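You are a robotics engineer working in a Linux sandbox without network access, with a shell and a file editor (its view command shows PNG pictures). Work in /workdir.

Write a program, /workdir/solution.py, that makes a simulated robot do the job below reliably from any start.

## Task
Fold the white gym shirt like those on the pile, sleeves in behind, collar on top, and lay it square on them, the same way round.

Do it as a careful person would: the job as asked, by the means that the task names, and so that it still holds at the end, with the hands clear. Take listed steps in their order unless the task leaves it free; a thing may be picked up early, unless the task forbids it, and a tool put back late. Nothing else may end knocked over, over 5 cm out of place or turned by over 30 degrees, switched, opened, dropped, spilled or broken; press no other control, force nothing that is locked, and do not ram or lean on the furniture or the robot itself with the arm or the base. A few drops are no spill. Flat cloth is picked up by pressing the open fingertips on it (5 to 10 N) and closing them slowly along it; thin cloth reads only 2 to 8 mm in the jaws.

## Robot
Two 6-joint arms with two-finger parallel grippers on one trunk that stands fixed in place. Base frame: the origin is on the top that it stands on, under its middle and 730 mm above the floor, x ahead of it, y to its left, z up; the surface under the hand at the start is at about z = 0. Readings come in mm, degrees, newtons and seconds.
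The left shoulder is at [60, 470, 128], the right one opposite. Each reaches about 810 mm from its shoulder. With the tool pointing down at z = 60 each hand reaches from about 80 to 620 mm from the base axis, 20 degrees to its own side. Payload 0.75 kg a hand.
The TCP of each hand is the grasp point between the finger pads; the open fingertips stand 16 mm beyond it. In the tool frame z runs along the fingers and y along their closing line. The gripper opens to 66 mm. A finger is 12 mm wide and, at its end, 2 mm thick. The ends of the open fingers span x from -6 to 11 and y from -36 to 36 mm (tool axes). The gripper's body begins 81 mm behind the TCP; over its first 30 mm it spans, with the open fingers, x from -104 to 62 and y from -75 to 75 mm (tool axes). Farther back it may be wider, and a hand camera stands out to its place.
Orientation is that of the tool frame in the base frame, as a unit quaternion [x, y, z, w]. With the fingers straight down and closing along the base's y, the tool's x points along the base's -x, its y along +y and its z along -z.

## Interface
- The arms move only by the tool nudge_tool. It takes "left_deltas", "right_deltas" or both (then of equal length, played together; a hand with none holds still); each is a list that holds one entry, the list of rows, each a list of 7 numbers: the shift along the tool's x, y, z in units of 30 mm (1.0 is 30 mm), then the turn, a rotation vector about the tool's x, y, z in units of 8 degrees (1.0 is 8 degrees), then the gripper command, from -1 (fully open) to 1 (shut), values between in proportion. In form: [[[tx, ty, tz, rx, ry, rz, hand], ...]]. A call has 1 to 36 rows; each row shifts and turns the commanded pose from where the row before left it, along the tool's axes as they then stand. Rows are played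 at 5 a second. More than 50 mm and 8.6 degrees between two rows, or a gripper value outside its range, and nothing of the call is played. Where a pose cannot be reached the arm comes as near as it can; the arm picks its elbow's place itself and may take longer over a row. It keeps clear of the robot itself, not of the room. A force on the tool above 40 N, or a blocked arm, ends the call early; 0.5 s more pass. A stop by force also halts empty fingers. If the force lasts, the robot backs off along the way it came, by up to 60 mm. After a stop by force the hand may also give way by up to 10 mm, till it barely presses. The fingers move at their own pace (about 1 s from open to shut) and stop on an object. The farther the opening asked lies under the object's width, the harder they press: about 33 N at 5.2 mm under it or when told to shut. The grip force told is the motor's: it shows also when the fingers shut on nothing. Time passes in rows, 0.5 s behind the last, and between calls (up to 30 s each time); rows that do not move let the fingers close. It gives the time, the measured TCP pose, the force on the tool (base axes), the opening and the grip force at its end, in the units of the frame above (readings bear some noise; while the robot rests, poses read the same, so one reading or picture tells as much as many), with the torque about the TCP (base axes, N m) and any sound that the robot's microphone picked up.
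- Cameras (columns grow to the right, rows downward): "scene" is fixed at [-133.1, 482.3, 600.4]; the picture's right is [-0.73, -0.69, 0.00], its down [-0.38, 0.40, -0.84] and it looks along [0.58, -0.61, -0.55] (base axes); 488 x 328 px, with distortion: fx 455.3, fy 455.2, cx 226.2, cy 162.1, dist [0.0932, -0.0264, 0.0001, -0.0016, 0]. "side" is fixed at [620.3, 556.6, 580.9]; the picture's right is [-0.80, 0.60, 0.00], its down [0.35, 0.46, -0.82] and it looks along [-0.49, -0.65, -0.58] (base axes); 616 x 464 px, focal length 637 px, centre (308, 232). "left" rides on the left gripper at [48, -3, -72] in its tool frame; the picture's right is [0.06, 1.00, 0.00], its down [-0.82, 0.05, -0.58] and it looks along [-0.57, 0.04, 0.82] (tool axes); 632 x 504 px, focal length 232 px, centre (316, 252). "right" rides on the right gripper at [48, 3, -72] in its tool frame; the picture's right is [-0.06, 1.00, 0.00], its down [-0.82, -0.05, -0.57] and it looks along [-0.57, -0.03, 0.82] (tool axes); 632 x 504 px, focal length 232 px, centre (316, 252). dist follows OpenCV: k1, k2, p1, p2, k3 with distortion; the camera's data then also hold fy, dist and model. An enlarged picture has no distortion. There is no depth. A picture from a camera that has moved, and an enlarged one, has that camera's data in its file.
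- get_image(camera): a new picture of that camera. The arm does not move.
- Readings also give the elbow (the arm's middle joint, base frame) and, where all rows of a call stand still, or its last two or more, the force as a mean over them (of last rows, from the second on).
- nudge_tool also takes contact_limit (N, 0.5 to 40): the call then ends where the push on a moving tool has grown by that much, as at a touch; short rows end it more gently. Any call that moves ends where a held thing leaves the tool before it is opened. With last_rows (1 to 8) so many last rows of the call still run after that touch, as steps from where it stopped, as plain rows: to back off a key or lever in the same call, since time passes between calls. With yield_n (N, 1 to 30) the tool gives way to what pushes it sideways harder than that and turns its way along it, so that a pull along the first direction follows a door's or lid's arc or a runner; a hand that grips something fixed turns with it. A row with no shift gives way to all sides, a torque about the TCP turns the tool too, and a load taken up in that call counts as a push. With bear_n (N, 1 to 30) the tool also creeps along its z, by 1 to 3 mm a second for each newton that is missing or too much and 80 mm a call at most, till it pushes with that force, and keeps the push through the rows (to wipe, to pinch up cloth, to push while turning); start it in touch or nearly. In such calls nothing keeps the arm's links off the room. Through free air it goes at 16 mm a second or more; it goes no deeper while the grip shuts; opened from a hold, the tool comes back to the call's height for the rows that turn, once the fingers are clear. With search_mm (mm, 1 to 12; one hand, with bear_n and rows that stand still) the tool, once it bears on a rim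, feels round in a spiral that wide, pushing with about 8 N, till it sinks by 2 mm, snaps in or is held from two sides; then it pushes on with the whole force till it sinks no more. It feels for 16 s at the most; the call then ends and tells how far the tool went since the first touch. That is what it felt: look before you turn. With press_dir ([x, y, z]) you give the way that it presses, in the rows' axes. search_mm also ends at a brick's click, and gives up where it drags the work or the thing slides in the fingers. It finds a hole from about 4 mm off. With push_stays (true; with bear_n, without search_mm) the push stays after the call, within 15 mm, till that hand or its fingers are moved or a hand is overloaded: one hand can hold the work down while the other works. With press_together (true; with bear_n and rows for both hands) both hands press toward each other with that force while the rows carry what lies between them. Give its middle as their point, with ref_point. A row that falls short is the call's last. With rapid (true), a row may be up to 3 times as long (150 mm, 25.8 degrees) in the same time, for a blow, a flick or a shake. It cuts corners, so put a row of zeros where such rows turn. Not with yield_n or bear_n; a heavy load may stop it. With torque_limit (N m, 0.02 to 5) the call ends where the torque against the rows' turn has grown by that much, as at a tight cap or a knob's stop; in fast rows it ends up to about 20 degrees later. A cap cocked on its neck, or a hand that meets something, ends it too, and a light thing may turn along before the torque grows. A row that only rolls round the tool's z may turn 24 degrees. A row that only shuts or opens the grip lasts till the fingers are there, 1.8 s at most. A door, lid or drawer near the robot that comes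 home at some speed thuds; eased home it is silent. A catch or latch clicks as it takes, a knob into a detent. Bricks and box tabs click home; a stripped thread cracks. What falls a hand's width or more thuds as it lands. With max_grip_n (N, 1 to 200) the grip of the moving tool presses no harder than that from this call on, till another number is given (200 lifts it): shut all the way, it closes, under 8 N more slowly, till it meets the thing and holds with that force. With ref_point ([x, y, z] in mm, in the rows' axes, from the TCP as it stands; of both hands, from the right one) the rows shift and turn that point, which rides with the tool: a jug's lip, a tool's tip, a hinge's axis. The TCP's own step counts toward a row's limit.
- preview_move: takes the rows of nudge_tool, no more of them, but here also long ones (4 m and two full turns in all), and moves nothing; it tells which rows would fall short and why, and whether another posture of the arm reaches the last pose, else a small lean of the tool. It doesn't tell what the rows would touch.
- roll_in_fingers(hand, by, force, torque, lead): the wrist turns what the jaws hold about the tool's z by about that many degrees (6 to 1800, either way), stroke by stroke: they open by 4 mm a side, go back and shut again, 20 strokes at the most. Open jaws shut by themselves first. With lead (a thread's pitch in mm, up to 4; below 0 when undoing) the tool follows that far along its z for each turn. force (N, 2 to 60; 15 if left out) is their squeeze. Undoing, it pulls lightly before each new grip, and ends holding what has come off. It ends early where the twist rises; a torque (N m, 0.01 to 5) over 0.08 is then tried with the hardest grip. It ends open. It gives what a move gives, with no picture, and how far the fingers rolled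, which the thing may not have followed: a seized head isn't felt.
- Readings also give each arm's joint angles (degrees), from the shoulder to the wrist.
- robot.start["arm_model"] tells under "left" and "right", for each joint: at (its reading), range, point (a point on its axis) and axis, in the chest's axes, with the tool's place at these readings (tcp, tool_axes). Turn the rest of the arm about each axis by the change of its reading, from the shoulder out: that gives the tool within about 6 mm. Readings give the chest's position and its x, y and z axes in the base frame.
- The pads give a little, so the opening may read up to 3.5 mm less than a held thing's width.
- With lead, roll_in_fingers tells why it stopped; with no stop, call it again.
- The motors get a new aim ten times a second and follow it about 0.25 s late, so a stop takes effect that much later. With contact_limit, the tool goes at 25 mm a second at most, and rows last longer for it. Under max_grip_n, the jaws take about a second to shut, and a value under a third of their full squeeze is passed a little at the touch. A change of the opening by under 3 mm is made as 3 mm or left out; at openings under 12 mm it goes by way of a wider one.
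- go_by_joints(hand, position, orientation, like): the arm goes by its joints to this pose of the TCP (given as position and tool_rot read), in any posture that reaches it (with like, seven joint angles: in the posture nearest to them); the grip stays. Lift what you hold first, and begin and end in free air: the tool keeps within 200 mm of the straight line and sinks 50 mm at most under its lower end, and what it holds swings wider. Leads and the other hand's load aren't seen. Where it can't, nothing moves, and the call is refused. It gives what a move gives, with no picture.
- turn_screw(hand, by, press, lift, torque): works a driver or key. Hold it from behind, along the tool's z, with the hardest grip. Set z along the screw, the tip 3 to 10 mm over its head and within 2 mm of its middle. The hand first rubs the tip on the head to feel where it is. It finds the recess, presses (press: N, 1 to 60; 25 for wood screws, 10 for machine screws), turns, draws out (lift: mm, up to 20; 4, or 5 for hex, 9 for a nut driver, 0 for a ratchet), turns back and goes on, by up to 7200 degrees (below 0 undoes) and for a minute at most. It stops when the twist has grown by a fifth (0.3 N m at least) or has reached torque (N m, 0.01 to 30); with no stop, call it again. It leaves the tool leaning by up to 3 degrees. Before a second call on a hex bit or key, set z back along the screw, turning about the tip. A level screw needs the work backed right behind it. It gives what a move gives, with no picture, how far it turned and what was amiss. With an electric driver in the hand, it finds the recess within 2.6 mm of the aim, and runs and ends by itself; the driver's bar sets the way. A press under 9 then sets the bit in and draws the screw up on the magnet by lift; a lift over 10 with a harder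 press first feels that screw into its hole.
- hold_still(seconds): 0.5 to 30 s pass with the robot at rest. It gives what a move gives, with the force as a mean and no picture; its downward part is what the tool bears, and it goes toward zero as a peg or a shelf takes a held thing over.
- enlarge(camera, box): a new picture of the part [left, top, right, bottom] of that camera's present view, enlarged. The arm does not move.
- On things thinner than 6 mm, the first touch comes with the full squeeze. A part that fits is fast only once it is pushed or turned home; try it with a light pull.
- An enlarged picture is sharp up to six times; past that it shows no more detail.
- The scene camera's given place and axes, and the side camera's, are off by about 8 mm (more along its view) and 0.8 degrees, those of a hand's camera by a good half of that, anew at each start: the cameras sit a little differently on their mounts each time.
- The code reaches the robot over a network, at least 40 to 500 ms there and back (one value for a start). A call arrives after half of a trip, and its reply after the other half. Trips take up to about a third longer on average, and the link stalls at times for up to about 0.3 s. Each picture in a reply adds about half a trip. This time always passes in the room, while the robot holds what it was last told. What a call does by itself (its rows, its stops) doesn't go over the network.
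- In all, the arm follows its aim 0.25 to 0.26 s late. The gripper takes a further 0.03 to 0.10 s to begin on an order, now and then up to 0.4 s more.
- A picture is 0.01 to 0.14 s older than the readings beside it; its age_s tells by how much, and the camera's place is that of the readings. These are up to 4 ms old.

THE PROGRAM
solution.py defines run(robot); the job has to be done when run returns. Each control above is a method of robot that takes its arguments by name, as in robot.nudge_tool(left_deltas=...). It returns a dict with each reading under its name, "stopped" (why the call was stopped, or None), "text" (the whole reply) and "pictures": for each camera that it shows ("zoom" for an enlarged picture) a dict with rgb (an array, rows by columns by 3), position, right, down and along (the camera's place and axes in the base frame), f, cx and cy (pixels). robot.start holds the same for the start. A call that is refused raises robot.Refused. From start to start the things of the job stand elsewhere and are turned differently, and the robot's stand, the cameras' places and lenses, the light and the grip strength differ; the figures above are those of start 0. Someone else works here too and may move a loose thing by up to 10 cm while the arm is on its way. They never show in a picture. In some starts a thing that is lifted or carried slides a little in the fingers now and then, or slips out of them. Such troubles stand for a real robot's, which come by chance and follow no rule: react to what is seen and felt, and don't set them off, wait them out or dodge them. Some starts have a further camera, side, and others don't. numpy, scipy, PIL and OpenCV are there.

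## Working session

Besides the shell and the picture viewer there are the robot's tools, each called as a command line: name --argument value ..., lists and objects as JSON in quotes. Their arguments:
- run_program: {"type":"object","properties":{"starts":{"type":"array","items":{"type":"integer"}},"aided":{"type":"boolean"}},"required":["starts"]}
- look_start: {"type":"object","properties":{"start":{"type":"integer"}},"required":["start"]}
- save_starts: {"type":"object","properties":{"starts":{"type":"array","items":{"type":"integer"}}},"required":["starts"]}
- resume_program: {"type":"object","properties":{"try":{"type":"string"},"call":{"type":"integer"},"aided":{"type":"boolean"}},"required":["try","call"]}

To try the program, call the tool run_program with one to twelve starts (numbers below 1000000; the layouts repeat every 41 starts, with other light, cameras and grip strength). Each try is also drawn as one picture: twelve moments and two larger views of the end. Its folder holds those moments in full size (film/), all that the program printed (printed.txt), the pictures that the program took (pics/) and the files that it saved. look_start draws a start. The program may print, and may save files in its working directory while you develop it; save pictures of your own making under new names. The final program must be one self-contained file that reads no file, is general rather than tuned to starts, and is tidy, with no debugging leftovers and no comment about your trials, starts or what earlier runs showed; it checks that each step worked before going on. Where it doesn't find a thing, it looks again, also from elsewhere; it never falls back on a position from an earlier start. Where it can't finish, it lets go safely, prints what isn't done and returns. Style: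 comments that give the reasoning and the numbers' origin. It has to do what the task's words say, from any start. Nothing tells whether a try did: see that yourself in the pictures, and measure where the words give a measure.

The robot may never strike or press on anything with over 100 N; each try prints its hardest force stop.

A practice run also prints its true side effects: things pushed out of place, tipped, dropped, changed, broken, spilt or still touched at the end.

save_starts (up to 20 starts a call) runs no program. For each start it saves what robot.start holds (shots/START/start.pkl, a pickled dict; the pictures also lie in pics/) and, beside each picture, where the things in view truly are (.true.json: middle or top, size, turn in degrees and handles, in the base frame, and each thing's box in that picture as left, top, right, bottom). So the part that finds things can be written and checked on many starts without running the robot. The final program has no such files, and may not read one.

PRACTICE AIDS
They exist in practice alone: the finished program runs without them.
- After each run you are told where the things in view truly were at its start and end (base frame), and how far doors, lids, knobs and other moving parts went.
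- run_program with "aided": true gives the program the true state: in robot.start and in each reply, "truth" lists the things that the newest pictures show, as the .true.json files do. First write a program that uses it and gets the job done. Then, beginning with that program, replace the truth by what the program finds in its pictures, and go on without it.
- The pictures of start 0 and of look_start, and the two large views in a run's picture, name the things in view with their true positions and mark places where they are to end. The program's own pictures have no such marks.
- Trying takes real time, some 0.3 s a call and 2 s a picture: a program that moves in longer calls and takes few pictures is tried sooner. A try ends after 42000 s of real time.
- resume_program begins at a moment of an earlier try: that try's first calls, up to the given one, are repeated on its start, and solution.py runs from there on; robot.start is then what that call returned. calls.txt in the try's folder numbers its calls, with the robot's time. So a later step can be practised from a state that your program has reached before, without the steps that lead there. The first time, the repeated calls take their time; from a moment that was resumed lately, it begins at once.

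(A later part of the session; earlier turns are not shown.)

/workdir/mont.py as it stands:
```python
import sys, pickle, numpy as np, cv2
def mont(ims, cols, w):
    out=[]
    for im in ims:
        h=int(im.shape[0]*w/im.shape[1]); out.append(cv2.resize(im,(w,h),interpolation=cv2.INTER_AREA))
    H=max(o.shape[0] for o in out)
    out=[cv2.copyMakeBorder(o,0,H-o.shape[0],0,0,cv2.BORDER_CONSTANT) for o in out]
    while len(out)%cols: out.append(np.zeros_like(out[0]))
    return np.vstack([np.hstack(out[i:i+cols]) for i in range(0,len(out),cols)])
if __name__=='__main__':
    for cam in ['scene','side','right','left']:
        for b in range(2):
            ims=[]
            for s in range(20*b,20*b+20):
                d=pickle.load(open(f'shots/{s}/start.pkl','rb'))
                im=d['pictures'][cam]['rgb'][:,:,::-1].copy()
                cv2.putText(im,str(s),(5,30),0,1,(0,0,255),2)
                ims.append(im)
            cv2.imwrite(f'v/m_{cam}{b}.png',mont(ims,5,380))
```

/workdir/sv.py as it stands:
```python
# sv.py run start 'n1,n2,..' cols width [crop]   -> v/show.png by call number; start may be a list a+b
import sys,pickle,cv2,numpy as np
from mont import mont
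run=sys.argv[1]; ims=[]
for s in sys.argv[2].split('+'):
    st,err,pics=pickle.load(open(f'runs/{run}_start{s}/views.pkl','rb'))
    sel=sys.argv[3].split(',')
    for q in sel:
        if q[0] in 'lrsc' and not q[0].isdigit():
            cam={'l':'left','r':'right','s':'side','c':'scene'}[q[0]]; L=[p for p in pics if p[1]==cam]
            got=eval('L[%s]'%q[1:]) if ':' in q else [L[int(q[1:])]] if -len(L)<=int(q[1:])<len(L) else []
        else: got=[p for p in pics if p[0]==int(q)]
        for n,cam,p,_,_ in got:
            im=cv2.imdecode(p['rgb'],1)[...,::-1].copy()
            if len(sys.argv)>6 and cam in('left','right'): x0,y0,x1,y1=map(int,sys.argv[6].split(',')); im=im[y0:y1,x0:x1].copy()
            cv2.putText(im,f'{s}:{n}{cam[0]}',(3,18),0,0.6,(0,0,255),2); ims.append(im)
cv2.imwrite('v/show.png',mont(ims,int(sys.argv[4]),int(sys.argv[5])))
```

```bash
cd /workdir; cat p3_plan.py; echo ------; cat dev.py; echo -----; cat t_a.py; echo ----; cat rb.py; echo ----; cat tx.sh ty.sh build.py variants.py mk.sh rs.sh
```

```text
# ---------------------------------------------------------------- planning

MARGIN = 25.0           # cloth is kept this far from other things where there is room
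FRONT = 85.0            # and this far ahead of the post and the arms' feet
UPRIGHT_REACH = 555.0   # up to this far from its shoulder a hand works upright with the elbow well bent
ABOVE = 65.0            # from this far over a pinch the hand's camera checks the cloth


def backed(step, distance):
    """The step with the hand drawn back along its fingers."""
    return step[0] - distance * step[1][:, 2], step[1], step[2]


def across(axes, outward):
    """The jaws' line of closing, from the inner finger to the one that lies toward the bearing outward."""
    return axes[:, 1] * np.sign(axes[:2, 1] @ heading(outward))


def beyond(value, limit, scale):
    """A cost that is 0 up to the limit and 1 a scale further on."""
    return (np.maximum(value - limit, 0) / scale) ** 2


def farthest(polygon, a, b):
    """The longest way that a corner of an outline goes between two poses."""
    return np.linalg.norm(place(a, polygon) - place(b, polygon), axis=1).max()


def plan_spot(table, polygon, now, turn, needs):
    """The pose near this turn at which a garment lies clear of all else and handy for the arms.

    Each need (point of the garment, point of the base frame, least, most) bounds a distance.
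    Returns None if the pose it has now is nearly as good."""
    rim = along_outline(polygon, 25.0)

    def cost(origins, extra):
        turned = (0, 0, turn + extra)
        room = table.room(origins[:, None] + place(turned, rim)).min(1)
        total = (extra / 10) ** 2 + beyond(-room, -MARGIN, 15) + beyond(-room, -MARGIN / 2, 3)
        total += beyond(-(origins[:, 0] + place(turned, rim)[:, 0].min()), -FRONT, 10)
        for point, centre, least, most in needs:
            distance = np.linalg.norm(origins + place(turned, point) - centre[:2], axis=1)
            total += beyond(distance, most, 30) + beyond(-distance, -least, 20)
        return total

    origins = PLAN_POINTS[40:190:2, 120:260:2].reshape(-1, 2)
    costs = {extra: cost(origins, extra) for extra in range(-30, 31, 5)}
    extra = min(costs, key=lambda e: costs[e].min())
    best = np.array([*origins[costs[extra].argmin()], turn + extra])
    if cost(now[None, :2], wrap(now[2] - turn))[0] < costs[extra].min() + 9 or farthest(polygon, now, best) < 25:
        return None
    return best


def plan_path(table, polygon, start, goal):
    """Poses from start to goal, a row apart, on a curve that takes the garment round obstacles."""
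    middle = (polygon.min(0) + polygon.max(0)) / 2
    rim = along_outline(polygon, 25.0) - middle
    a, b, turn = place(start, middle), place(goal, middle), wrap(goal[2] - start[2])
    bulges = np.stack(np.meshgrid(*[np.arange(-120, 121, 20.0)] * 2), -1).reshape(-1, 2)

    def poses(shares, bulge, delay):
        return (a + (b - a) * shares[:, None] + 4 * (shares * (1 - shares))[:, None] * bulge[..., None, :],
                start[2] + turn * (shares - delay * shares * (1 - shares)))

    options = []
    for delay in (0.0, -0.8, 0.8):
        middles, turns = poses(np.linspace(0, 1, 21), bulges, delay)
        rims = np.array([place((0, 0, t), rim) for t in turns])
        cost = beyond(-table.room(middles[:, :, None] + rims).min(2), -MARGIN, 8).mean(1)
        cost += (np.linalg.norm(bulges, axis=1) / 150) ** 2 + 0.1 * abs(delay)
        options.append((cost.min(), cost.argmin(), delay))
    _, index, delay = min(options)
    # At 4 degrees and 18 mm a row the cloth is dragged at about 0.1 m/s, too slowly to billow.
    rows = int(np.clip(max(abs(turn) / 4, (np.linalg.norm(b - a) + np.linalg.norm(bulges[index])) / 18), 4, 30))
    middles, turns = poses(np.linspace(0, 1, rows + 1), bulges[index], delay)
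    return [np.array([*place((*m, t), -middle), t]) for m, t in zip(middles, turns)]


def plan_contact(arm, path, best, spots):
    """The spot, as near as may be to the best one, by which a hand can drag a garment along a path."""
    ways = np.array([place(pose, spots) for pose in path])
    distance = np.linalg.norm(ways - arm.shoulder[:2], axis=2)
    post = np.linalg.norm(np.linspace(arm.shoulder[:2], ways, 15), axis=3).min((0, 1))
    return spots[np.argmin(beyond(distance.max(0), UPRIGHT_REACH, 60) + beyond(-distance.min(0), -240, 20)
                           + beyond(-post, -150, 5) + (((spots - best) / (30, 80)) ** 2).sum(1))]


def drag_track(arm, path, spot, creep, z, opening):
    """Steps that keep the fingertips on a spot of the garment and turn with it.

    Beyond its upright reach the hand leans outward; each degree gains it 3.4 mm."""
    points = np.array([place(pose, spot + creep * share) for pose, share in zip(path, np.linspace(0, 1, len(path)))])
    out = points - arm.shoulder[:2]
    azimuths = np.array([bearing(o) for o in out])
    turns = np.array([pose[2] for pose in path])
    lacking = np.maximum(np.linalg.norm(out, axis=1) - UPRIGHT_REACH, 0)
    yaws = turns + np.average(azimuths - turns, weights=lacking + 5)
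    leans = np.minimum(lacking / 3.4 / np.maximum(np.cos(np.radians(yaws - azimuths)), 0.5), 40)
    return [(at_height(p, z), tool(yaw, lean), opening) for p, yaw, lean in zip(points, yaws, leans)]


def hand_gap(a, b):
    """The gap between the bodies of the two grippers, along the line from one to the other."""
    way = (b[0] - a[0]) / np.linalg.norm(b[0] - a[0])
    return (b[0] @ way + (BODY @ b[1].T @ way).min()) - (a[0] @ way + (BODY @ a[1].T @ way).max())


def strain(arm, table, steps):
    """A cost for coming near the joints' limits or near obstacles on these steps."""
    return (beyond(-min(arm.slack(*step[:2]) for step in steps), -6, 2)
            + beyond(-min(table.headroom(*step[:2]) for step in steps), -20, 5)
            + beyond(-min(np.linalg.norm(arm.spine(step)[:, :2], axis=1).min() for step in steps), -150, 15))


def plan_hands(arms, table, outward, roll, track, jaws):
    """For each hand how to hold it in a fold whose pinch closes about along the bearing outward.

    A hold is (axes at the pinch, roll, added lean); track(hand, hold, shares) gives its steps. That
    one is chosen which is nearest to upright, square and fully rolled while in reach and clear."""
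    turns = [(roll, 0), (roll / 2, 0), (0, 0)] if roll else [(0, 0), (0, 10), (0, 20)]
    options = {hand: [] for hand in arms}
    for hand, arm in arms.items():
        for side, skew, lean, turn in product((90, -90), (0, -15, 15, -30, 30), (0, 10, 20, 28, 35), turns):
            yaw = outward + side + skew
            hold = (tool(yaw, lean), *turn)
            steps = track(hand, hold, np.linspace(0, 1, 5))
            away = abs(wrap(yaw - bearing(steps[0][0] - arm.shoulder)))
            if away < 140:
                pinch = (steps[0][0] + at_height(heading(outward) * jaws / 2, 0), *steps[0][1:])
                steps = [backed(pinch, ABOVE), pinch, *steps, backed(steps[-1], 45)]
                cost = (skew / 20) ** 2 + (lean / 25) ** 2 + (roll - turn[0]) / 9 + (turn[1] / 12) ** 2
                options[hand].append((cost + strain(arm, table, steps) + beyond(away, 90, 60), hold, steps))
        options[hand] = sorted(options[hand], key=lambda option: option[0])[:25]
    left, right = min(product(options["left"], options["right"]), key=lambda pair: (
        pair[0][0] + pair[1][0] + beyond(-min(map(hand_gap, pair[0][2], pair[1][2])), -30, 8)))
    return {"left": left[1], "right": right[1]}


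def fold_track(grip, landing, hold, outward, rise, shares, apart, sweep, dip):
    """Steps that turn a pinched edge over like a page, from grip to landing.

    The arc is a half circle scaled by rise, slackened on the way up, where a taut flap would
    drag the rest along. The fingers roll to point back at the fold, so the pinched bit lies flat."""
    axes, roll, lean = hold
    steps = []
    for share in shares:
        angle = np.pi * share
        radius = 1 - P['slack'] * max(np.sin(2 * angle), 0) - P['slack2'] * max(-np.sin(2 * angle), 0)
        tip = grip + (landing - grip) * (1 - radius * np.cos(angle)) / 2 + at_height(apart, 0) * min(3 * share, 1)
        tip += at_height(sweep, 0) * np.interp(share, (0.1, 0.55, 0.7, 0.97), (0, 1, 1, 0))
        tip[2] += rise * np.linalg.norm(landing - grip) / 2 * radius * np.sin(angle)
        steps.append((tip, tipped(axes @ rot_y(-lean * min(1.5 * share, 1)), outward, roll * share - dip * (1 - share)), 0.0))
    return steps


def view_step(arm, centre, swing=0.0, yaw=None, height=250.0):
    """Where a hand looks at a point of the table from its own side, over its fingers.

    The camera sees freely from 12 degrees behind the fingers' line to 34 ahead of it."""
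    out = np.asarray(centre[:2]) - arm.shoulder[:2]
    yaw = (bearing(out) if yaw is None else yaw) + swing
    back = np.clip(np.linalg.norm(out) - 230, 60, 190)
    while True:
        tip = at_height(centre - back * heading(yaw), height)
        lean = np.clip(np.degrees(np.arctan2(back + 60, height + 80)) - 20, 0, 35)
        if arm.slack(tip, tool(yaw, lean)) > 3 or back > 400:
            return tip, tool(yaw, lean), OPEN
        back += 15
------

# ---------------------------------------------------------------- DEV ONLY
import pickle, time, contextlib, traceback
np.set_printoptions(precision=1, suppress=True, linewidth=200)
class Spy:
    def __init__(s, robot):
        s._r = robot; s.start = robot.start; s.Refused = robot.Refused; s.n = 0; s.pics = []; s.t = 0; s.w0 = time.time(); s.truth = robot.start.get('truth')
    def __getattr__(s, name):
        if name == 'job': raise AttributeError
        def call(**kw):
            w = time.time(); r = getattr(s._r, name)(**kw); s.n += 1
            if r.get('truth'): s.truth = r['truth']
            if name in ('get_image', 'enlarge'):
                p = next(iter(r['pictures'].values())); j = getattr(s, 'job', None)
                s.pics.append((s.n, kw['camera'], dict(p, rgb=cv2.imencode('.png', p['rgb'])[1]), {k: np.copy(getattr(j, k)) if k != 'sides' else list(j.sides) for k in ('pose', 'sides', 'end', 'pile', 'size', 'half', 'package') if getattr(j, k, None) is not None}, [t for t in s.truth or [] if 'neck' in t]))
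                t = s.pics[-1][-1]
                print('  #%d pic %s' % (s.n, kw['camera']), *([np.array(t[0]['own_corners']).round().astype(int).tolist(), t[0]['neck'], t[0].get('top_z')] if t and kw['camera'] == 'right' else [])); return r
            hs = [h for h in HANDS if h + '_deltas' in kw]
            print('  #%d %s rows=%d %s t=%.1f (+%.1f) wall=%.0f' % (s.n, name, len(kw[hs[0] + '_deltas'][0]) if hs else 0,
                  {k: v for k, v in kw.items() if 'deltas' not in k}, r.get('t', 0), r.get('t', 0) - s.t, time.time() - s.w0),
                  *[l for l in r['text'].split('\n') if l.split(':')[0] not in r or l.startswith('stopped')])
            s.t = r.get('t', s.t); s.last = r
            return r
        return call
_call0 = Rig._call
def _call(self, told, options):
    ok = _call0(self, told, options); r = self.robot.last
    for h in told:
        a = self.arms[h]
        print('      %s tip %s err %s rot %s F %s w %.1f' % (h[0], a.pose[0], a.reading[0] - told[h][-1][0], turn_vector(a.reading[1] @ told[h][-1][1].T), np.array(r[h + '_ft_force']), a.width))
    return ok
Rig._call = _call
def report(self, tag):
    for t in getattr(self.robot, 'truth', None) or []:
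        if 'neck' in t:
            print('R', tag, 'shirt c', unplace(self.pile, t['centre'][:2]).round(), t['centre'][2], 'corners', [[*unplace(self.pile, c[:2]).round().astype(int).tolist(), int(c[2])] for c in t['corners']], 'top', t['top_z'], 'neck', unplace(self.pile, t['neck'][:2]).round(), t['neck'][2])
        elif 'folded' in t['name']:
            print('R', tag, 'pile', t['centre'][2], unplace(self.pile, t['centre'][:2]).round(), 'turn %.1f' % wrap(t['yaw'] + 90 - self.pile[2]))
Job.report = report
def finish(self):
    def show(tag, first=None):
        self.rig.travel({"left": (np.array([*(self.pile[:2] + (60, 440)), 170]), tool(-100, 50), OPEN), "right": self.over_pile()}, height=140, first=first)
        self.snap(HANDS); self.report(tag)
    show('end')
    arm = self.arms['right']
    def hold(u, v, yaws):
        c = [(at_height(place(self.pile, (u, v)), 54), tool(self.pile[2] + y), OPEN) for y in yaws]
        return min(c, key=lambda s: strain(arm, self.table, [s]))
    if P.get('xspread'):
        for v in (-42, 42):
            tip, axes, _ = hold(35, v, (0, 180))
            self.rig.travel({'right': (tip + 50 * UP, axes, 24.0)}, height=110)
            up = self.stroke({'right': [(tip, axes, w) for w in (24., 38., 52., 66., 66., 66.)]}, P['xspread'])
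            self.rig.play(up)
        show('spread')
    if P.get('xnudge'):
        du, dv, u0, n = P['xnudge']
        tip, axes, _ = hold(u0, 0, (0, 180) if du else (90, -90))
        self.rig.travel({'right': (tip + 50 * UP, axes, OPEN)}, height=110)
        up = self.stroke({'right': [(tip + at_height(place((0, 0, self.pile[2]), (du * k, dv * k)), 0), axes, OPEN) for k in (0, .25, .5, .75, 1)]}, n)
        self.rig.play(up)
        show('nudged')
Job.finish = finish
_run = run
def run(robot):
    with open('log.txt', 'w', buffering=1) as f, contextlib.redirect_stdout(f):
        spy = Spy(robot)
        try: _run(spy)
        except Exception: traceback.print_exc(file=f)
        pickle.dump((robot.start, {h: a.errors for h, a in spy.job.arms.items()}, spy.pics), open('views.pkl', 'wb'))
        print('END t=%.0f wall=%.0f' % (spy.t, time.time() - spy.w0))
-----
def test(job, s):
    self = job; arm = self.arms['right']; P.update(X)
    grip = np.array([P['pin'] - self.package[0] / 2, P['pinv']])
    self.pinch({"right": grip}, {"right": self.hold(self.pose[2], P['tilt'])}, self.pose[2] + 180, P['pin'] + P['pout'], False)
    rim, end = self.size[0] / 2, P['endu'] - self.package[0] / 2
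    start, v0 = unplace(self.pile, arm.pose[0][:2]); t0 = self.pose[2]
    def over(u, z, tilt):
        k = np.clip((start - 25 - u) / 120, 0, 1)
        return at_height(place(self.pile, (u, v0 + k * (P['pinv'] + 3 - v0))), z), self.hold(t0 + k * (self.pile[2] - t0), tilt), 0.0
    def pull(*corners):
        track = [self.rig.step("right")]
        for corner in corners: track += line(track[-1], corner, int(np.linalg.norm(corner[0] - track[-1][0]) / P.get('pace', 28)) + 1)
        self.rig.play({"right": track[1:]})
    def see(tag):
        self.snap(['right']); print('TIP', unplace(self.pile, arm.pose[0][:2]), arm.pose[0][2]); self.report(tag)
    see('pinched')
    for k, leg in enumerate(P['path']):
        pull(*[over(eval(u, dict(s=start, r=rim, e=end)), z, t) for u, z, t in leg]); see('leg%d' % k)
    self.rig.play(self.release(["right"], 30.0))
    self.finish()
----
# rb.py script.py RUN:START:CALL ...  -> solution.py that resumes with the job's state (that of the next picture) and runs test(job, start)
import sys,pickle,zlib,base64,os
parts=('p1_core.py','p2_vision.py','p3_plan.py','p4_job.py')
src=''.join(open(f).read() for f in parts); exec(src)
states={}
for a in sys.argv[2:]:
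    run,s,n=a.split(':'); cache=f'v/st_{run}_{s}_{n}.pkl'
    if not os.path.exists(cache):
        st,err,pics=pickle.load(open(f'runs/{run}_start{s}/views.pkl','rb'))
        arms={h:Arm(h,st) for h in HANDS}
        for h in HANDS: arms[h].errors=err[h]
        views=[View(dict(p[2],rgb=cv2.imdecode(p[2]['rgb'],1)),arms[p[1]]) for p in pics[:12]]
        table=Table(views,[a.shoulder for a in arms.values()])
        J=[p for p in pics if p[0]>int(n)][0][3]; key=[p for p in pics if p[0]==int(n)][0][2]['position']
        st={k:v for k,v in st.items() if k not in('truth','text')}; st['pictures']={k:{a:(b.tolist() if hasattr(b,'tolist') else b) for a,b in p.items() if a!='rgb'} for k,p in st['pictures'].items()}
        pickle.dump((key,st,err,J,table.fixed,table.top,table.far),open(cache,'wb'))
    states[int(s)]=pickle.load(open(cache,'rb'))
blob=base64.b64encode(zlib.compress(pickle.dumps(states))).decode()
src+=f'''
import pickle,zlib,base64
STATE=pickle.loads(zlib.decompress(base64.b64decode({blob!r})))
{open(sys.argv[1]).read()}
def run(robot):
    here=next(iter(robot.start['pictures'].values()))['position']
    s=min(STATE,key=lambda k:np.linalg.norm(STATE[k][0]-here)); _,st,err,J,fixed,top,far=STATE[s]; print('state',s)
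    for p in st['pictures'].values():
        for k in ('position','right','down','along'): p[k]=np.array(p[k])
    robot.start=st; job=Job(robot); robot.job=job
    r=robot.hold_still(seconds=0.5)
    for h,a in job.arms.items(): a.errors=err[h]; a.read(r); a.opening=0.0 if a.width<12 else min(round(a.width),OPEN)
    for k,v in J.items(): setattr(job,k,v)
    job.radius=12.0 if job.package is not None else 2+2.5*sum(q is not None for q in job.sides); job.table=Table.__new__(Table); job.table.fixed=fixed; job.table.top=top; job.table.far=far
    job.set_pile(job.pile)
    try: test(job,s)
    except Trouble as t: print('Not done:',t)
'''+open('dev.py').read().replace("pickle.dump((robot.start,","pickle.dump((spy.start,")
open('solution.py','w').write(src)
----
#!/bin/bash
# tx.sh 'dict(...)' [script] [states]
cd /workdir; (echo "X=$1; print(X)"; cat ${2:-t_a.py}) > t_.py; python3 rb.py t_.py ${3:-024:709:90 024:618:90}
#!/bin/bash
cd /workdir; for d in $(ls -d runs/0* | tail -$1); do echo $d $(cat $d/printed.txt); grep -E "^TIP|^R .* shirt|^R end pile 31|PINCH|END|Trace|Error|stopped|AGAIN|Not done" $d/log.txt | sed 's/  */ /g' | cut -c1-180; done
# usage: build.py  -> solution.py = parts + dev + variants from variants.py
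import pickle
ns={}; exec(open('variants.py').read(),ns)
keys={}
for s,v in ns['VAR'].items():
    d=pickle.load(open(f'shots/{s}/start.pkl','rb')); keys[(d['left_position'][0],d['right_position'][1])]=v
src=''.join(open(f).read() for f in ('p1_core.py','p2_vision.py','p3_plan.py','p4_job.py','dev.py'))
src+=f'''
VAR={keys!r}
_run2=run
def run(robot):
    P.update({ns.get('ALL',{})!r}); P.update(VAR.get((robot.start['left_position'][0],robot.start['right_position'][1]),{{}})); print(VAR.get((robot.start['left_position'][0],robot.start['right_position'][1])))
    _run2(robot)
'''
open('solution.py','w').write(src); print(list(ns['VAR']))
VAR={411:dict(xspread=3),
457:dict(sweep=10,dip=4),
516:dict(crise=.45,lift=78,tipout=9),
553:dict(crise=.65,lift=95,dip=4,tipout=9),
608:dict(dip=4,tipout=9,pinv=-5),
618:dict(sweep=10,tipout=9,xnudge=(-15,0,-40,3)),
686:dict(crise=.45,sweep=10,dip=4,xnudge=(0,15,0,3)),
709:dict(xnudge=(15,0,40,4)),
759:dict(crise=.65,sweep=10,pinv=-5,xspread=3),
788:dict(lift=78,dip=4,tipout=9,xnudge=(0,-15,50,2)),
837:dict(crise=.45,lift=95,pinv=-5,tipout=9),
888:dict(crows=10,dip=4,xspread=5)}
#!/bin/bash
cat "$@" > /workdir/solution.py
#!/bin/sh
# rs.sh RUN starts... : summary of logs
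r=$1; shift
for s in "$@"; do echo "== $s"; grep -E "PINCH|stopped|short|reach|measure|END|Trace|Error|Not done" runs/${r}_start$s/log.txt | sed -e 's/measure.*->//' -e "s/nudge_tool.*wall=[0-9]*//" -e "s/; the commanded.*//" -e "s/'//g" -e 's/  */ /g' | cut -c1-130 | tr '\n' '|'; echo; done
```

```bash
cd /workdir; cat rv.py; cat pk.py; python3 rv.py 024 411+457+516+553+608+618+686+709+759+788+837+888 'r-1@58p' 4; ls runs/024_start411; cat runs/024_start411/printed.txt | tail -5
```

```text
# rv.py run starts 'sel' cols [z]  -> rectified top views (shirt/pile frame), v/show.png ; sel as in sv.py, suffix @z, p = pile frame
import sys,pickle
exec(''.join(open(f).read() for f in ('p1_core.py','p2_vision.py')))
from mont import mont
run=sys.argv[1]; ims=[]
for s in sys.argv[2].split('+'):
    st,err,pics=pickle.load(open(f'runs/{run}_start{s}/views.pkl','rb'))
    arms={h:Arm(h,st) for h in HANDS}
    for h in HANDS: arms[h].errors=err[h]
    for q in sys.argv[3].split(','):
        q,z=q.split('@') if '@' in q else (q,'20'); onpile=z.endswith('p'); big=z.endswith('b'); z=float(z.rstrip('pb'))
        if q[0] in 'lr':
            L=[p for p in pics if p[1]=={'l':'left','r':'right'}[q[0]]]; got=[L[int(q[1:])]] if -len(L)<=int(q[1:])<len(L) else []
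        else: got=[p for p in pics if p[0]==int(q)]
        if not got: ims.append(np.zeros((340,340,3),np.uint8))
        for n,cam,p,J,T in got:
            rgb=cv2.imdecode(p['rgb'],1); v=View(dict(p,rgb=rgb),arms[cam]); half=J['half']
            if onpile: fr=J['pile']
            elif 'package' in J: fr=J['pose']
            else:
                o=folded_outline(half,J['sides'],J['end']); fr=np.r_[place(J['pose'],(o.min(0)+o.max(0))/2),J['pose'][2]]
            k=1.8 if big else 1.0
            g=np.stack(np.meshgrid(np.arange(170,-170,-1.)*k,np.arange(170,-170,-1.)*k,indexing='ij'),-1)
            im=v.sample(rgb,np.dstack([place(fr,g),np.full(g.shape[:2],z)]))
            im=np.clip(im*235/np.percentile(im,97),0,255).astype(np.uint8)[...,::-1].copy()
            a,b=int(114.5/k),int(94.5/k)
            if not big: cv2.rectangle(im,(170-b,170-a),(170+b,170+a),(0,200,0),1)
            for t in T:
                for c in t['own_corners']+[t['neck']]:
                    u=unplace(fr,c[:2])/k; cv2.circle(im,(int(170-u[1]),int(170-u[0])),2,(0,0,255),-1)
            cv2.putText(im,f'{s}:{n}{cam[0]}',(3,14),0,0.5,(0,255,255),1); ims.append(im)
cv2.imwrite('v/show.png',mont(ims,int(sys.argv[4]),int(sys.argv[5]) if len(sys.argv)>5 else 340))
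# pk.py RUN starts  -> rectified package: after fold, after iron, after slide, at end
import sys,pickle,re
exec(''.join(open(f).read() for f in ('p1_core.py','p2_vision.py')))
from mont import mont
run=sys.argv[1]; ims=[]
for s in sys.argv[2].split('+'):
    st,err,pics=pickle.load(open(f'runs/{run}_start{s}/views.pkl','rb'))
    arms={h:Arm(h,st) for h in HANDS}
    for h in HANDS: arms[h].errors=err[h]
    L=open(f'runs/{run}_start{s}/log.txt').read().split('\n'); ms=[]; last=None
    for l in L:
        m=re.match(r'\s+#(\d+) pic right',l)
        if m: last=int(m.group(1))
        if l.startswith('measure') and l.count('[')==3: ms.append((last,np.array(re.findall(r'\[([^\]]*)\]',l)[2].split(),float)[:3]))
        if l.startswith('PINCH') and ms: break
    sel=[(n,fr,20) for n,fr in (ms[:2]+ms[-1:])]
    R=[p for p in pics if p[1]=='right']; sel.append((R[-1][0],R[-1][3]['pile'],58))
    sel=[sel[int(k)] for k in sys.argv[3]] if len(ms)>2 else sel[-1:]*len(sys.argv[3])
    for n,fr,z in sel:
        n,cam,p,J,T=[p for p in pics if p[0]==n][0]
        rgb=cv2.imdecode(p['rgb'],1); v=View(dict(p,rgb=rgb),arms[cam])
        g=np.stack(np.meshgrid(np.arange(150,-150,-1.),np.arange(135,-135,-1.),indexing='ij'),-1)
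        im=v.sample(rgb,np.dstack([place(fr,g),np.full(g.shape[:2],z)]))
        im=np.clip(im*235./np.percentile(im,97),0,255)/255; im=(255*im**1.6).astype(np.uint8)[...,::-1].copy()
        cv2.rectangle(im,(135-94,150-114),(135+94,150+114),(0,200,0),1)
        cv2.putText(im,f'{s}:{n}',(3,14),0,0.5,(0,255,255),1); ims.append(im)
cv2.imwrite('v/show.png',mont(ims,int(sys.argv[4]),270))
calls.txt
film.png
log.txt
printed.txt
solution.py
views.pkl
{'xspread': 3}
```

View /workdir/v/show.png

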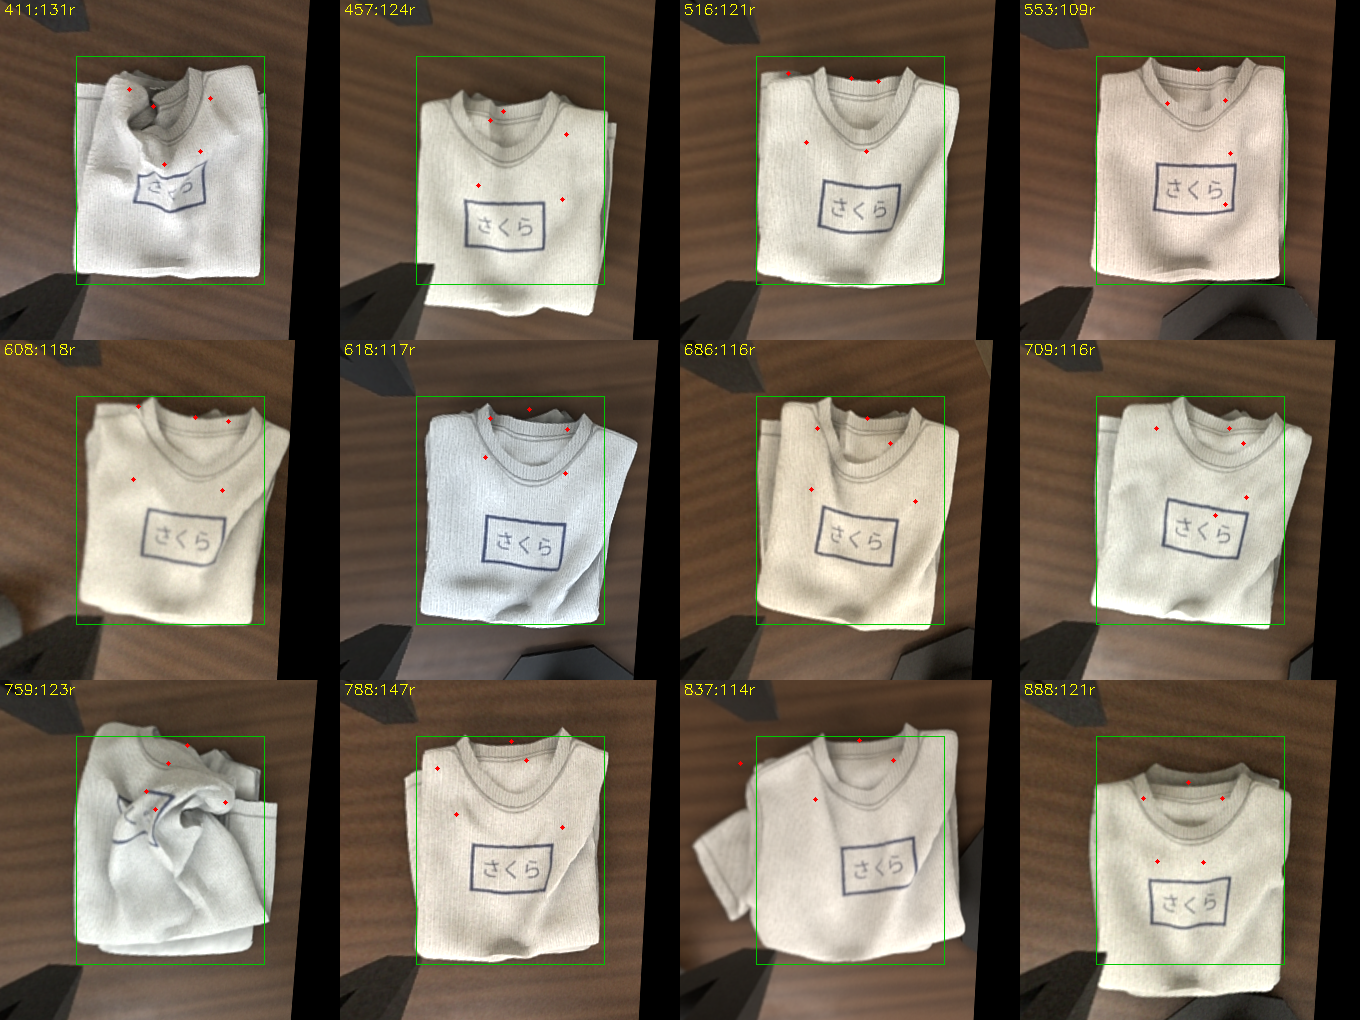

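```bash
cd /workdir; sed 's/  */ /g' runs/024_start837/log.txt | awk '/^fold left/{c++} c>=1' | head -48 | cut -c1-230; echo; echo ======; sed 's/  */ /g' runs/024_start788/log.txt | grep -nE "PINCH|AGAIN|stopped|measure|hover|^fold|slide|held|left the" | cut -c1-220
```

```text
fold left [575.8 216.5 2. ] [318.9 223.9 14. ] yaw -75 lean 10 roll 35 +0 slack 11 head 35 gap 143
fold right [468.6 -93.7 2. ] [388.1 -91.4 14. ] yaw 90 lean 10 roll 35 +0 slack 17 head 43 gap 143
 #28 nudge_tool rows=12 {} t=47.4 (+5.6) wall=373
 l tip [593.2 227. 78. ] err [-0.4 -5.2 12. ] rot [-0.4 0.2 -0.4] F [-10.6 4.4 -1.8] w 42.0
 r tip [ 487.3 -104.5 84.3] err [-2.1 1. 18.3] rot [ 2. -0.5 -0.3] F [1.1 1.7 2.7] w 42.0
 #29 pic left
 hover left [-5.3 1.4] 1.00
 #30 pic right [[495, -107, 2], [166, -97, 2], [85, 248, 3], [585, 237, 2]] [336.0, 329.0, 2.0] 8.0
 hover right [-2.3 -0.7] 0.95
 #31 nudge_tool rows=3 {} t=49.6 (+2.2) wall=380
 l tip [597.1 224.7 16.2] err [6.5 0.3 4.3] rot [-0.6 -0.8 0.3] F [2.2 0.1 1.9] w 42.0
 r tip [489.5 -97.1 12.4] err [ 2.3 -0.4 0.5] rot [ 0.4 -0. -0.1] F [1.9 1.6 2.7] w 42.0
 #32 nudge_tool rows=5 {'bear_n': 7.0} t=51.3 (+1.7) wall=402
 l tip [597.5 222.4 2.9] err [ 0.4 -2.4 -13.3] rot [-0.2 -0.1 0. ] F [0.1 0. 3.7] w 42.1
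 r tip [490.3 -93.9 -0.3] err [ 0.8 3.3 -12.7] rot [ 0.2 -0.2 -0. ] F [ 0.2 -0.6 7. ] w 42.1
 outer finger higher by 0.5
 outer finger higher by 0.1
 #33 nudge_tool rows=6 {'bear_n': 7.0} t=53.2 (+1.9) wall=468
 l tip [580.2 217.5 2.1] err [ 3.2 0. -1.1] rot [-0.2 -0.7 0.1] F [11.7 -3.5 9.3] w 1.5
 r tip [474. -92.7 -0.7] err [ 4.7 0.5 -0.4] rot [ 0.1 -0.2 -0.2] F [ 9.1 6.5 10.2] w 3.6
PINCH {'left': 1.5, 'right': 3.6}
 #34 nudge_tool rows=10 {} t=56.0 (+2.8) wall=565
 l tip [338.1 224. 63.9] err [-3.1 0.6 -4.4] rot [ 1.2 1.4 -0. ] F [ 3. -4.9 0. ] w 0.0
 r tip [389.1 -96.6 12.1] err [ -5.9 -4.9 -18.4] rot [-2.6 1.6 0.2] F [ 2.7 6.7 -1.8] w 3.6
 #35 nudge_tool rows=2 {} t=57.1 (+1.1) wall=601
 l tip [321.4 221.8 25.1] err [ 2.5 -2. 11. ] rot [-1.3 -1.1 0.4] F [ 1.1 -0.6 1.8] w 0.0
 r tip [388.9 -90. 19.7] err [0.7 1.4 5.7] rot [ 0.6 -0.2 -0.2] F [3.1 5. 0.4] w 3.6
 #36 nudge_tool rows=12 {} t=61.1 (+4.0) wall=682
 l tip [172.8 271.3 238.2] err [ 0.3 1.8 -11.7] rot [ 1.8 0.1 -0.7] F [-1.2 0. -2.6] w 65.9
 r tip [192.7 -62.2 241.2] err [-3.4 -2.7 -8.9] rot [-1.2 -1.1 0.6] F [-0.6 -0.2 -3.9] w 65.7
 #37 pic left
 #38 pic right [[393, -109, 13], [171, -99, 2], [92, 250, 2], [576, 192, 2]] [349.0, 318.0, 2.0] 33.0
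measure [ 335.3 -107.9 88.4 0. 0. 0. 0. 92.6 92.6] -> [ 339.9 -109.1 87.8 0. 5.3 0. 0. 108. 100.1] borne 0.70
fold left [121.5 230.6 2. ] [387.8 220.5 14. ] yaw 90 lean 0 roll 35 +0 slack 21 head 50 gap 102
fold right [207.8 -86.1 2. ] [303.4 -89.7 14. ] yaw -90 lean 0 roll 35 +0 slack 24 head 50 gap 102
 #39 nudge_tool rows=6 {} t=65.1 (+4.0) wall=695
 l tip [101.4 225.2 82.4] err [ 0.9 -6.2 12.7] rot [-1.6 -0.3 0.1] F [ 0. -0.6 2.3] w 42.0
 r tip [184.5 -79.4 89.2] err [-2.5 5.7 19.8] rot [ 2.6 -0.5 -0.3] F [0. 0.7 1.7] w 41.6
 #40 pic left
 hover left [-1.3 1.2] 1.00
 #41 pic right [[393, -109, 13], [171, -99, 2], [92, 250, 2], [576, 192, 2]] [349.0, 318.0, 2.0] 33.0
 hover right [0.7 2. ] 1.00
 #42 nudge_tool rows=3 {} t=67.3 (+2.2) wall=702
 l tip [ 97.8 232.7 14.3] err [-1.3 0.2 -0.3] rot [-0.2 0. -0. ] F [ 0.6 -0.8 2.3] w 42.0
 r tip [186.3 -81.5 15.5] err [-1.3 1.8 1. ] rot [0.1 0.3 0.3] F [0.6 2. 2.8] w 41.6
 #43 nudge_tool rows=5 {'bear_n': 7.0} t=69.1 (+1.8) wall=728
 l tip [ 97.5 232.9 3.1] err [ -0.2 0.1 -11.1] rot [ 0.2 -0.2 -0. ] F [ 0.6 -1.2 2.5] w 42.0
 r tip [186.7 -81.3 0.1] err [ 0.4 0.3 -15.4] rot [ 0.1 -0.1 -0. ] F [0.3 1.4 3.6] w 41.6

======
32:slide [172.2 168.7 -10.7] -> [ 340. -104. 90.] {'left': array([375., 140.]), 'right': array([ 35., -60.])} 26
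37: hover left [0.2 1. ] 1.00
39: hover right [1. 0.4] 1.00
54:measure [ 340. -104. 90. 0. 0. 0. 0. 0. 0.] -> [ 338.2 -101.3 89.3 0. 0. 0. 0. 0. 0. ] borne 1.00
55:fold left [572.7 226.6 2. ] [312.5 229.6 14. ] yaw -74 lean 19 roll 35 +0 slack -2 head 23 gap 162
56:fold right [470.9 -84.9 2. ] [387.1 -83.9 14. ] yaw 89 lean 11 roll 35 +0 slack 17 head 43 gap 162
61: hover left [ 0.2 -0.4] 1.00
63: hover right [-0.2 1.5] 0.90
75:PINCH {'left': 2.6, 'right': 3.4}
87:measure [ 338.2 -101.3 89.3 0. 0. 0. 0. 90.6 90.6] -> [ 342.1 -104.5 88.3 0. 4.7 0. 0. 98.4 88.6] borne 1.00
88:fold left [121.5 232.9 2. ] [381.9 225.1 14. ] yaw 90 lean 4 roll 35 +0 slack 20 head 50 gap 101
89:fold right [210.2 -82.5 2. ] [301.3 -85.2 14. ] yaw -90 lean 4 roll 35 +0 slack 24 head 50 gap 101
94: hover left [0. 1.2] 1.00
96: hover right [1.1 0.8] 1.00
108:PINCH {'left': 2.9, 'right': 3.6}
120:measure [ 342.1 -104.5 88.3 0. 4.7 86.7 91.6 98.4 88.6] -> [ 341.1 -111.8 89.1 3.7 7.9 91.2 97.3 99.8 87.9] borne 1.00
125:slide [ 341.1 -111.8 89.1] -> [572. 8. 180.] {'left': array([405., 0.]), 'right': array([75., 0.])} 23
130: hover left [1.5 0.6] 1.00
132: hover right [0.6 1.8] 0.97
147:measure [572. 8. 180. 3.7 7.9 91.2 97.3 99.8 87.9] -> [572.9 -4.3 176.4 10.5 9.3 95.6 94.8 101.4 86.5] borne 0.99
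148:fold left [168.7 91.7 2. ] [577.4 77.1 24. ] yaw 90 lean 28 roll 0 +10 slack 5 head 41 gap 31
149:fold right [162.7 -57.5 2. ] [563.8 -93.7 24. ] yaw -105 lean 20 roll 0 +0 slack 13 head 53 gap 31
154: hover right [-0.4 -0.2] 1.00
156: hover left [-1.4 -2. ] 1.00
168:PINCH {'right': 1.9, 'left': 0.2}
180:PINCH {'left': 0.0}
192:PINCH {'left': 0.0}
200:measure [572.9 -4.3 176.4 10.5 9.3 95.6 94.8 101.4 86.5] -> [573.2 -0.3 177.3 14.6 10.9 98.7 91. 103.5 83.8] borne 0.98
201:AGAIN the cloth cannot be pinched
202:fold left [166.6 87.1 2. ] [574.4 78.6 24. ] yaw 90 lean 28 roll 0 +10 slack 5 head 41 gap 31
203:fold right [162.5 -55.7 2. ] [564.3 -86. 24. ] yaw -90 lean 20 roll 0 +10 slack 14 head 53 gap 31
208: hover right [-0.2 0.7] 1.00
210: hover left [-0.1 -0.1] 1.00
222:PINCH {'right': 1.9, 'left': 2.6}
223: #87 nudge_tool rows=12 {} t=137.1 (+2.1) wall=2694 stopped in row 5 (right hand): the held thing left the tool; the commanded pose is now the measured one
234:measure [573.2 -0.3 177.3 14.6 10.9 98.7 91. 103.5 83.8] -> [576.9 -5.5 173.6 16. 16. 101.1 99.5 105.9 71.3] borne 0.96
235:AGAIN the cloth slips from the fingers
236:fold left [175.5 95.4 2. ] [578.3 61. 24. ] yaw 90 lean 28 roll 0 +20 slack 3 head 29 gap 25
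237:fold right [166. -43.2 2. ] [555.2 -98.2 24. ] yaw -90 lean 20 roll 0 +0 slack 14 head 53 gap 25
242: hover right [-3.4 4.5] 1.00
244: hover left [ 3.2 -3.7] 0.58
256:PINCH {'right': 3.6, 'left': 2.9}
268:measure [486.5 -9.5 -6.4] [225.8 187.1] -> [486.5 1.1 -2.9 221.4 200. ] borne 0.98
286:measure [486.5 1.1 -2.9] [221.4 200. ] -> [484.9 -18.4 -8.5 219.7 200.7] borne 0.95
299: hover right [-3.1 -1. ] 0.72
309:measure [ 625.3 -337.1 -5.3] [219.7 200.7] -> [ 626.7 -323.6 -3.1 217.4 199.1] borne 0.74
322: hover right [-0.5 -1.1] 0.86
330:PINCH {'right': 4.1}
```

```bash
cd /workdir; grep -hE "PINCH" runs/024_start*/log.txt | wc -l; for d in runs/024_start*; do echo $d $(grep -E "PINCH" $d/log.txt | sed -e "s/PINCH//; s/'left': //; s/'right': //" | tr '\n' ' ') $(grep END $d/log.txt); done; for d in runs/022_start* runs/020_start*; do echo $d $(grep -E "PINCH" $d/log.txt | sed -e "s/PINCH//; s/'left': //; s/'right': //" | tr '\n' ' '); done
```

```text
53
runs/024_start411 {2.3, 4.3} {4.0, 4.7} {3.4, 3.4} {4.0} END t=210 wall=4007
runs/024_start457 {2.5, 4.5} {3.6, 3.6} {2.8, 3.4} {3.9} END t=198 wall=3977
runs/024_start516 {2.3, 4.4} {2.7, 3.4} {0.0, 2.3} {1.9} {3.8} END t=186 wall=3954
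runs/024_start553 {2.5, 3.4} {3.2, 3.1} {3.4, 3.2} {4.0} END t=179 wall=3808
runs/024_start608 {2.6, 3.6} {2.9, 4.1} {3.6, 2.4} {7.4} END t=165 wall=3621
runs/024_start618 {2.5, 3.2} {2.2, 3.9} {3.8, 2.3} {3.6} END t=172 wall=3737
runs/024_start686 {2.7, 2.3} {3.5, 3.1} {2.0, 4.3} {3.5} END t=218 wall=4332
runs/024_start709 {2.7, 3.1} {4.3, 4.7} {4.3, 3.1} {3.5} END t=164 wall=3421
runs/024_start759 {3.1, 3.1} {3.9, 3.5} {3.5, 2.7} {6.6} END t=188 wall=4143
runs/024_start788 {2.6, 3.4} {2.9, 3.6} {1.9, 0.2} {0.0} {0.0} {1.9, 2.6} {3.6, 2.9} {4.1} END t=220 wall=4399
runs/024_start837 {1.5, 3.6} {3.5, 3.6} {3.4, 2.5} {3.6} END t=181 wall=3419
runs/024_start888 {2.6, 4.4} {3.8, 4.4} {2.4, 3.2} {4.4} END t=184 wall=3892
runs/022_start1 0 42 {1.8, 3.1} 0 42 {3.3, 4.0} 0 40 {3.4, 3.3} 0 42.0 {4.0}
runs/022_start12 0 42 {2.2, 3.4} 0 42 {4.0, 3.7} 0 40 {3.7, 3.4} 0 46.0 {4.3}
runs/022_start13 0 42 {2.8, 3.5} 0 42 {3.9, 3.2} 0 40 {3.7, 3.2} 0 42.0 {3.7}
runs/022_start20 0 42 {2.1, 3.6} 0 42 {3.6, 3.8} 0 40 {3.8, 3.2} 0 42.0 {4.0}
runs/022_start24 0 42 {4.2, 3.0} 0 42 {3.6, 3.9} 0 40 {3.0, 3.0} 0 46.0 {4.5}
runs/022_start25 0 42 {2.6, 2.9} 0 42 {3.8, 3.8} 0 40 {2.6, 4.1} 0 38.0 {3.5}
runs/022_start3 0 42 {2.2, 3.2} 0 42 {3.8, 3.0} 0 40 {3.5, 3.2} 0 38.0 {4.3}
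runs/022_start30 0 42 {3.0, 3.0} 0 42 {3.0, 4.4} 0 40 {3.0, 4.1} 0 46.0 {5.2}
runs/022_start32 0 42 {2.9, 4.3} 0 42 {4.0, 4.0} 0 40 {2.5, 2.9} 0 42.0 {4.3}
runs/022_start34 0 42 {1.6, 4.3} 0 42 {2.3, 3.9} 0 40 {2.3, 2.7} 0 38.0 {3.9}
runs/022_start36 0 42 {3.6, 3.1} 0 42 {3.9, 2.8} 0 40 {0.0, 2.8} 1 40 {2.0} 0 46.70962414674427 {3.4}
runs/022_start5 0 42 {2.6, 3.8} 0 42 {4.1, 4.6} 0 40 {3.5, 3.2} 0 42.647917699201294 {4.9}
runs/020_start1 0 42 {2.1, 2.5} 0 42 {3.8, 3.4} 0 40 {3.8, 3.8} 0 51.627006931180595 {6.0}
runs/020_start11 0 42 {3.7, 4.7} 0 42 {3.4, 3.7} 0 40 {2.8, 2.8} 0 51.627006931180595 {3.1} 0 56.11631188171804 {5.3} 0 58.0 {5.6}
runs/020_start14 0 42 {1.6, 2.8} 0 42 {4.0, 3.7} 0 40 {3.1, 2.5} 0 51.627006931180595 {4.7}
runs/020_start17 0 42 {2.3, 3.1} 0 42 {3.1, 3.5} 0 40 {3.1, 3.1} 0 51.627006931180595 {2.0}
runs/020_start23 0 42 {3.0, 3.0} 0 42 {4.1, 3.7} 0 40 {3.0, 3.0} 0 51.627006931180595 {4.4} 0 56.11631188171804 {3.3} 0 58.0 {3.3}
runs/020_start24 0 42 {3.9, 3.3} 0 42 {3.3, 3.6} 0 40 {3.9, 3.3} 0 51.627006931180595 {4.8} 0 56.11631188171804 {6.9} 0 58.0 {0.0} 1 58.0 {0.0} 2 58.0 {0.0}
runs/020_start28 0 42 {3.6, 3.4} 0 42 {3.8, 3.5} 0 40 {2.4, 3.6} 0 51.627006931180595 {4.6}
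runs/020_start3 0 42 {2.4, 3.5} 0 42 {4.1, 4.1} 0 40 {3.8, 3.0} 0 51.627006931180595 {5.4}
runs/020_start32 0 42 {2.5, 4.3} 0 42 {4.0, 4.0} 0 40 {0.0, 4.0} 1 40 {0.0} 2 40 {1.8} 0 51.627006931180595 {5.0} 0 56.11631188171804 {3.6} 0 58.0 {3.6}
runs/020_start34 0 42 {2.0, 3.9} 0 42 {2.3, 3.5} 0 40 {3.9, 2.7} 0 51.627006931180595 {0.0} 1 51.627006931180595 {2.0}
runs/020_start36 0 42 {2.8, 4.5} 0 42 {3.9, 3.9} 0 40 {2.5, 2.8} 0 51.627006931180595 {4.8}
runs/020_start7 0 42 {3.8, 3.8} 0 42 {3.8, 3.5} 0 40 {3.5, 3.5} 0 51.627006931180595 {6.7} 0 56.11631188171804 {7.4} 0 58.0 {8.0}
```

```bash
cd /workdir; python3 pk.py 024 411+457+516+553+608+618+686+709+759+788+837+888 02 6
```

```text
(no output)
```

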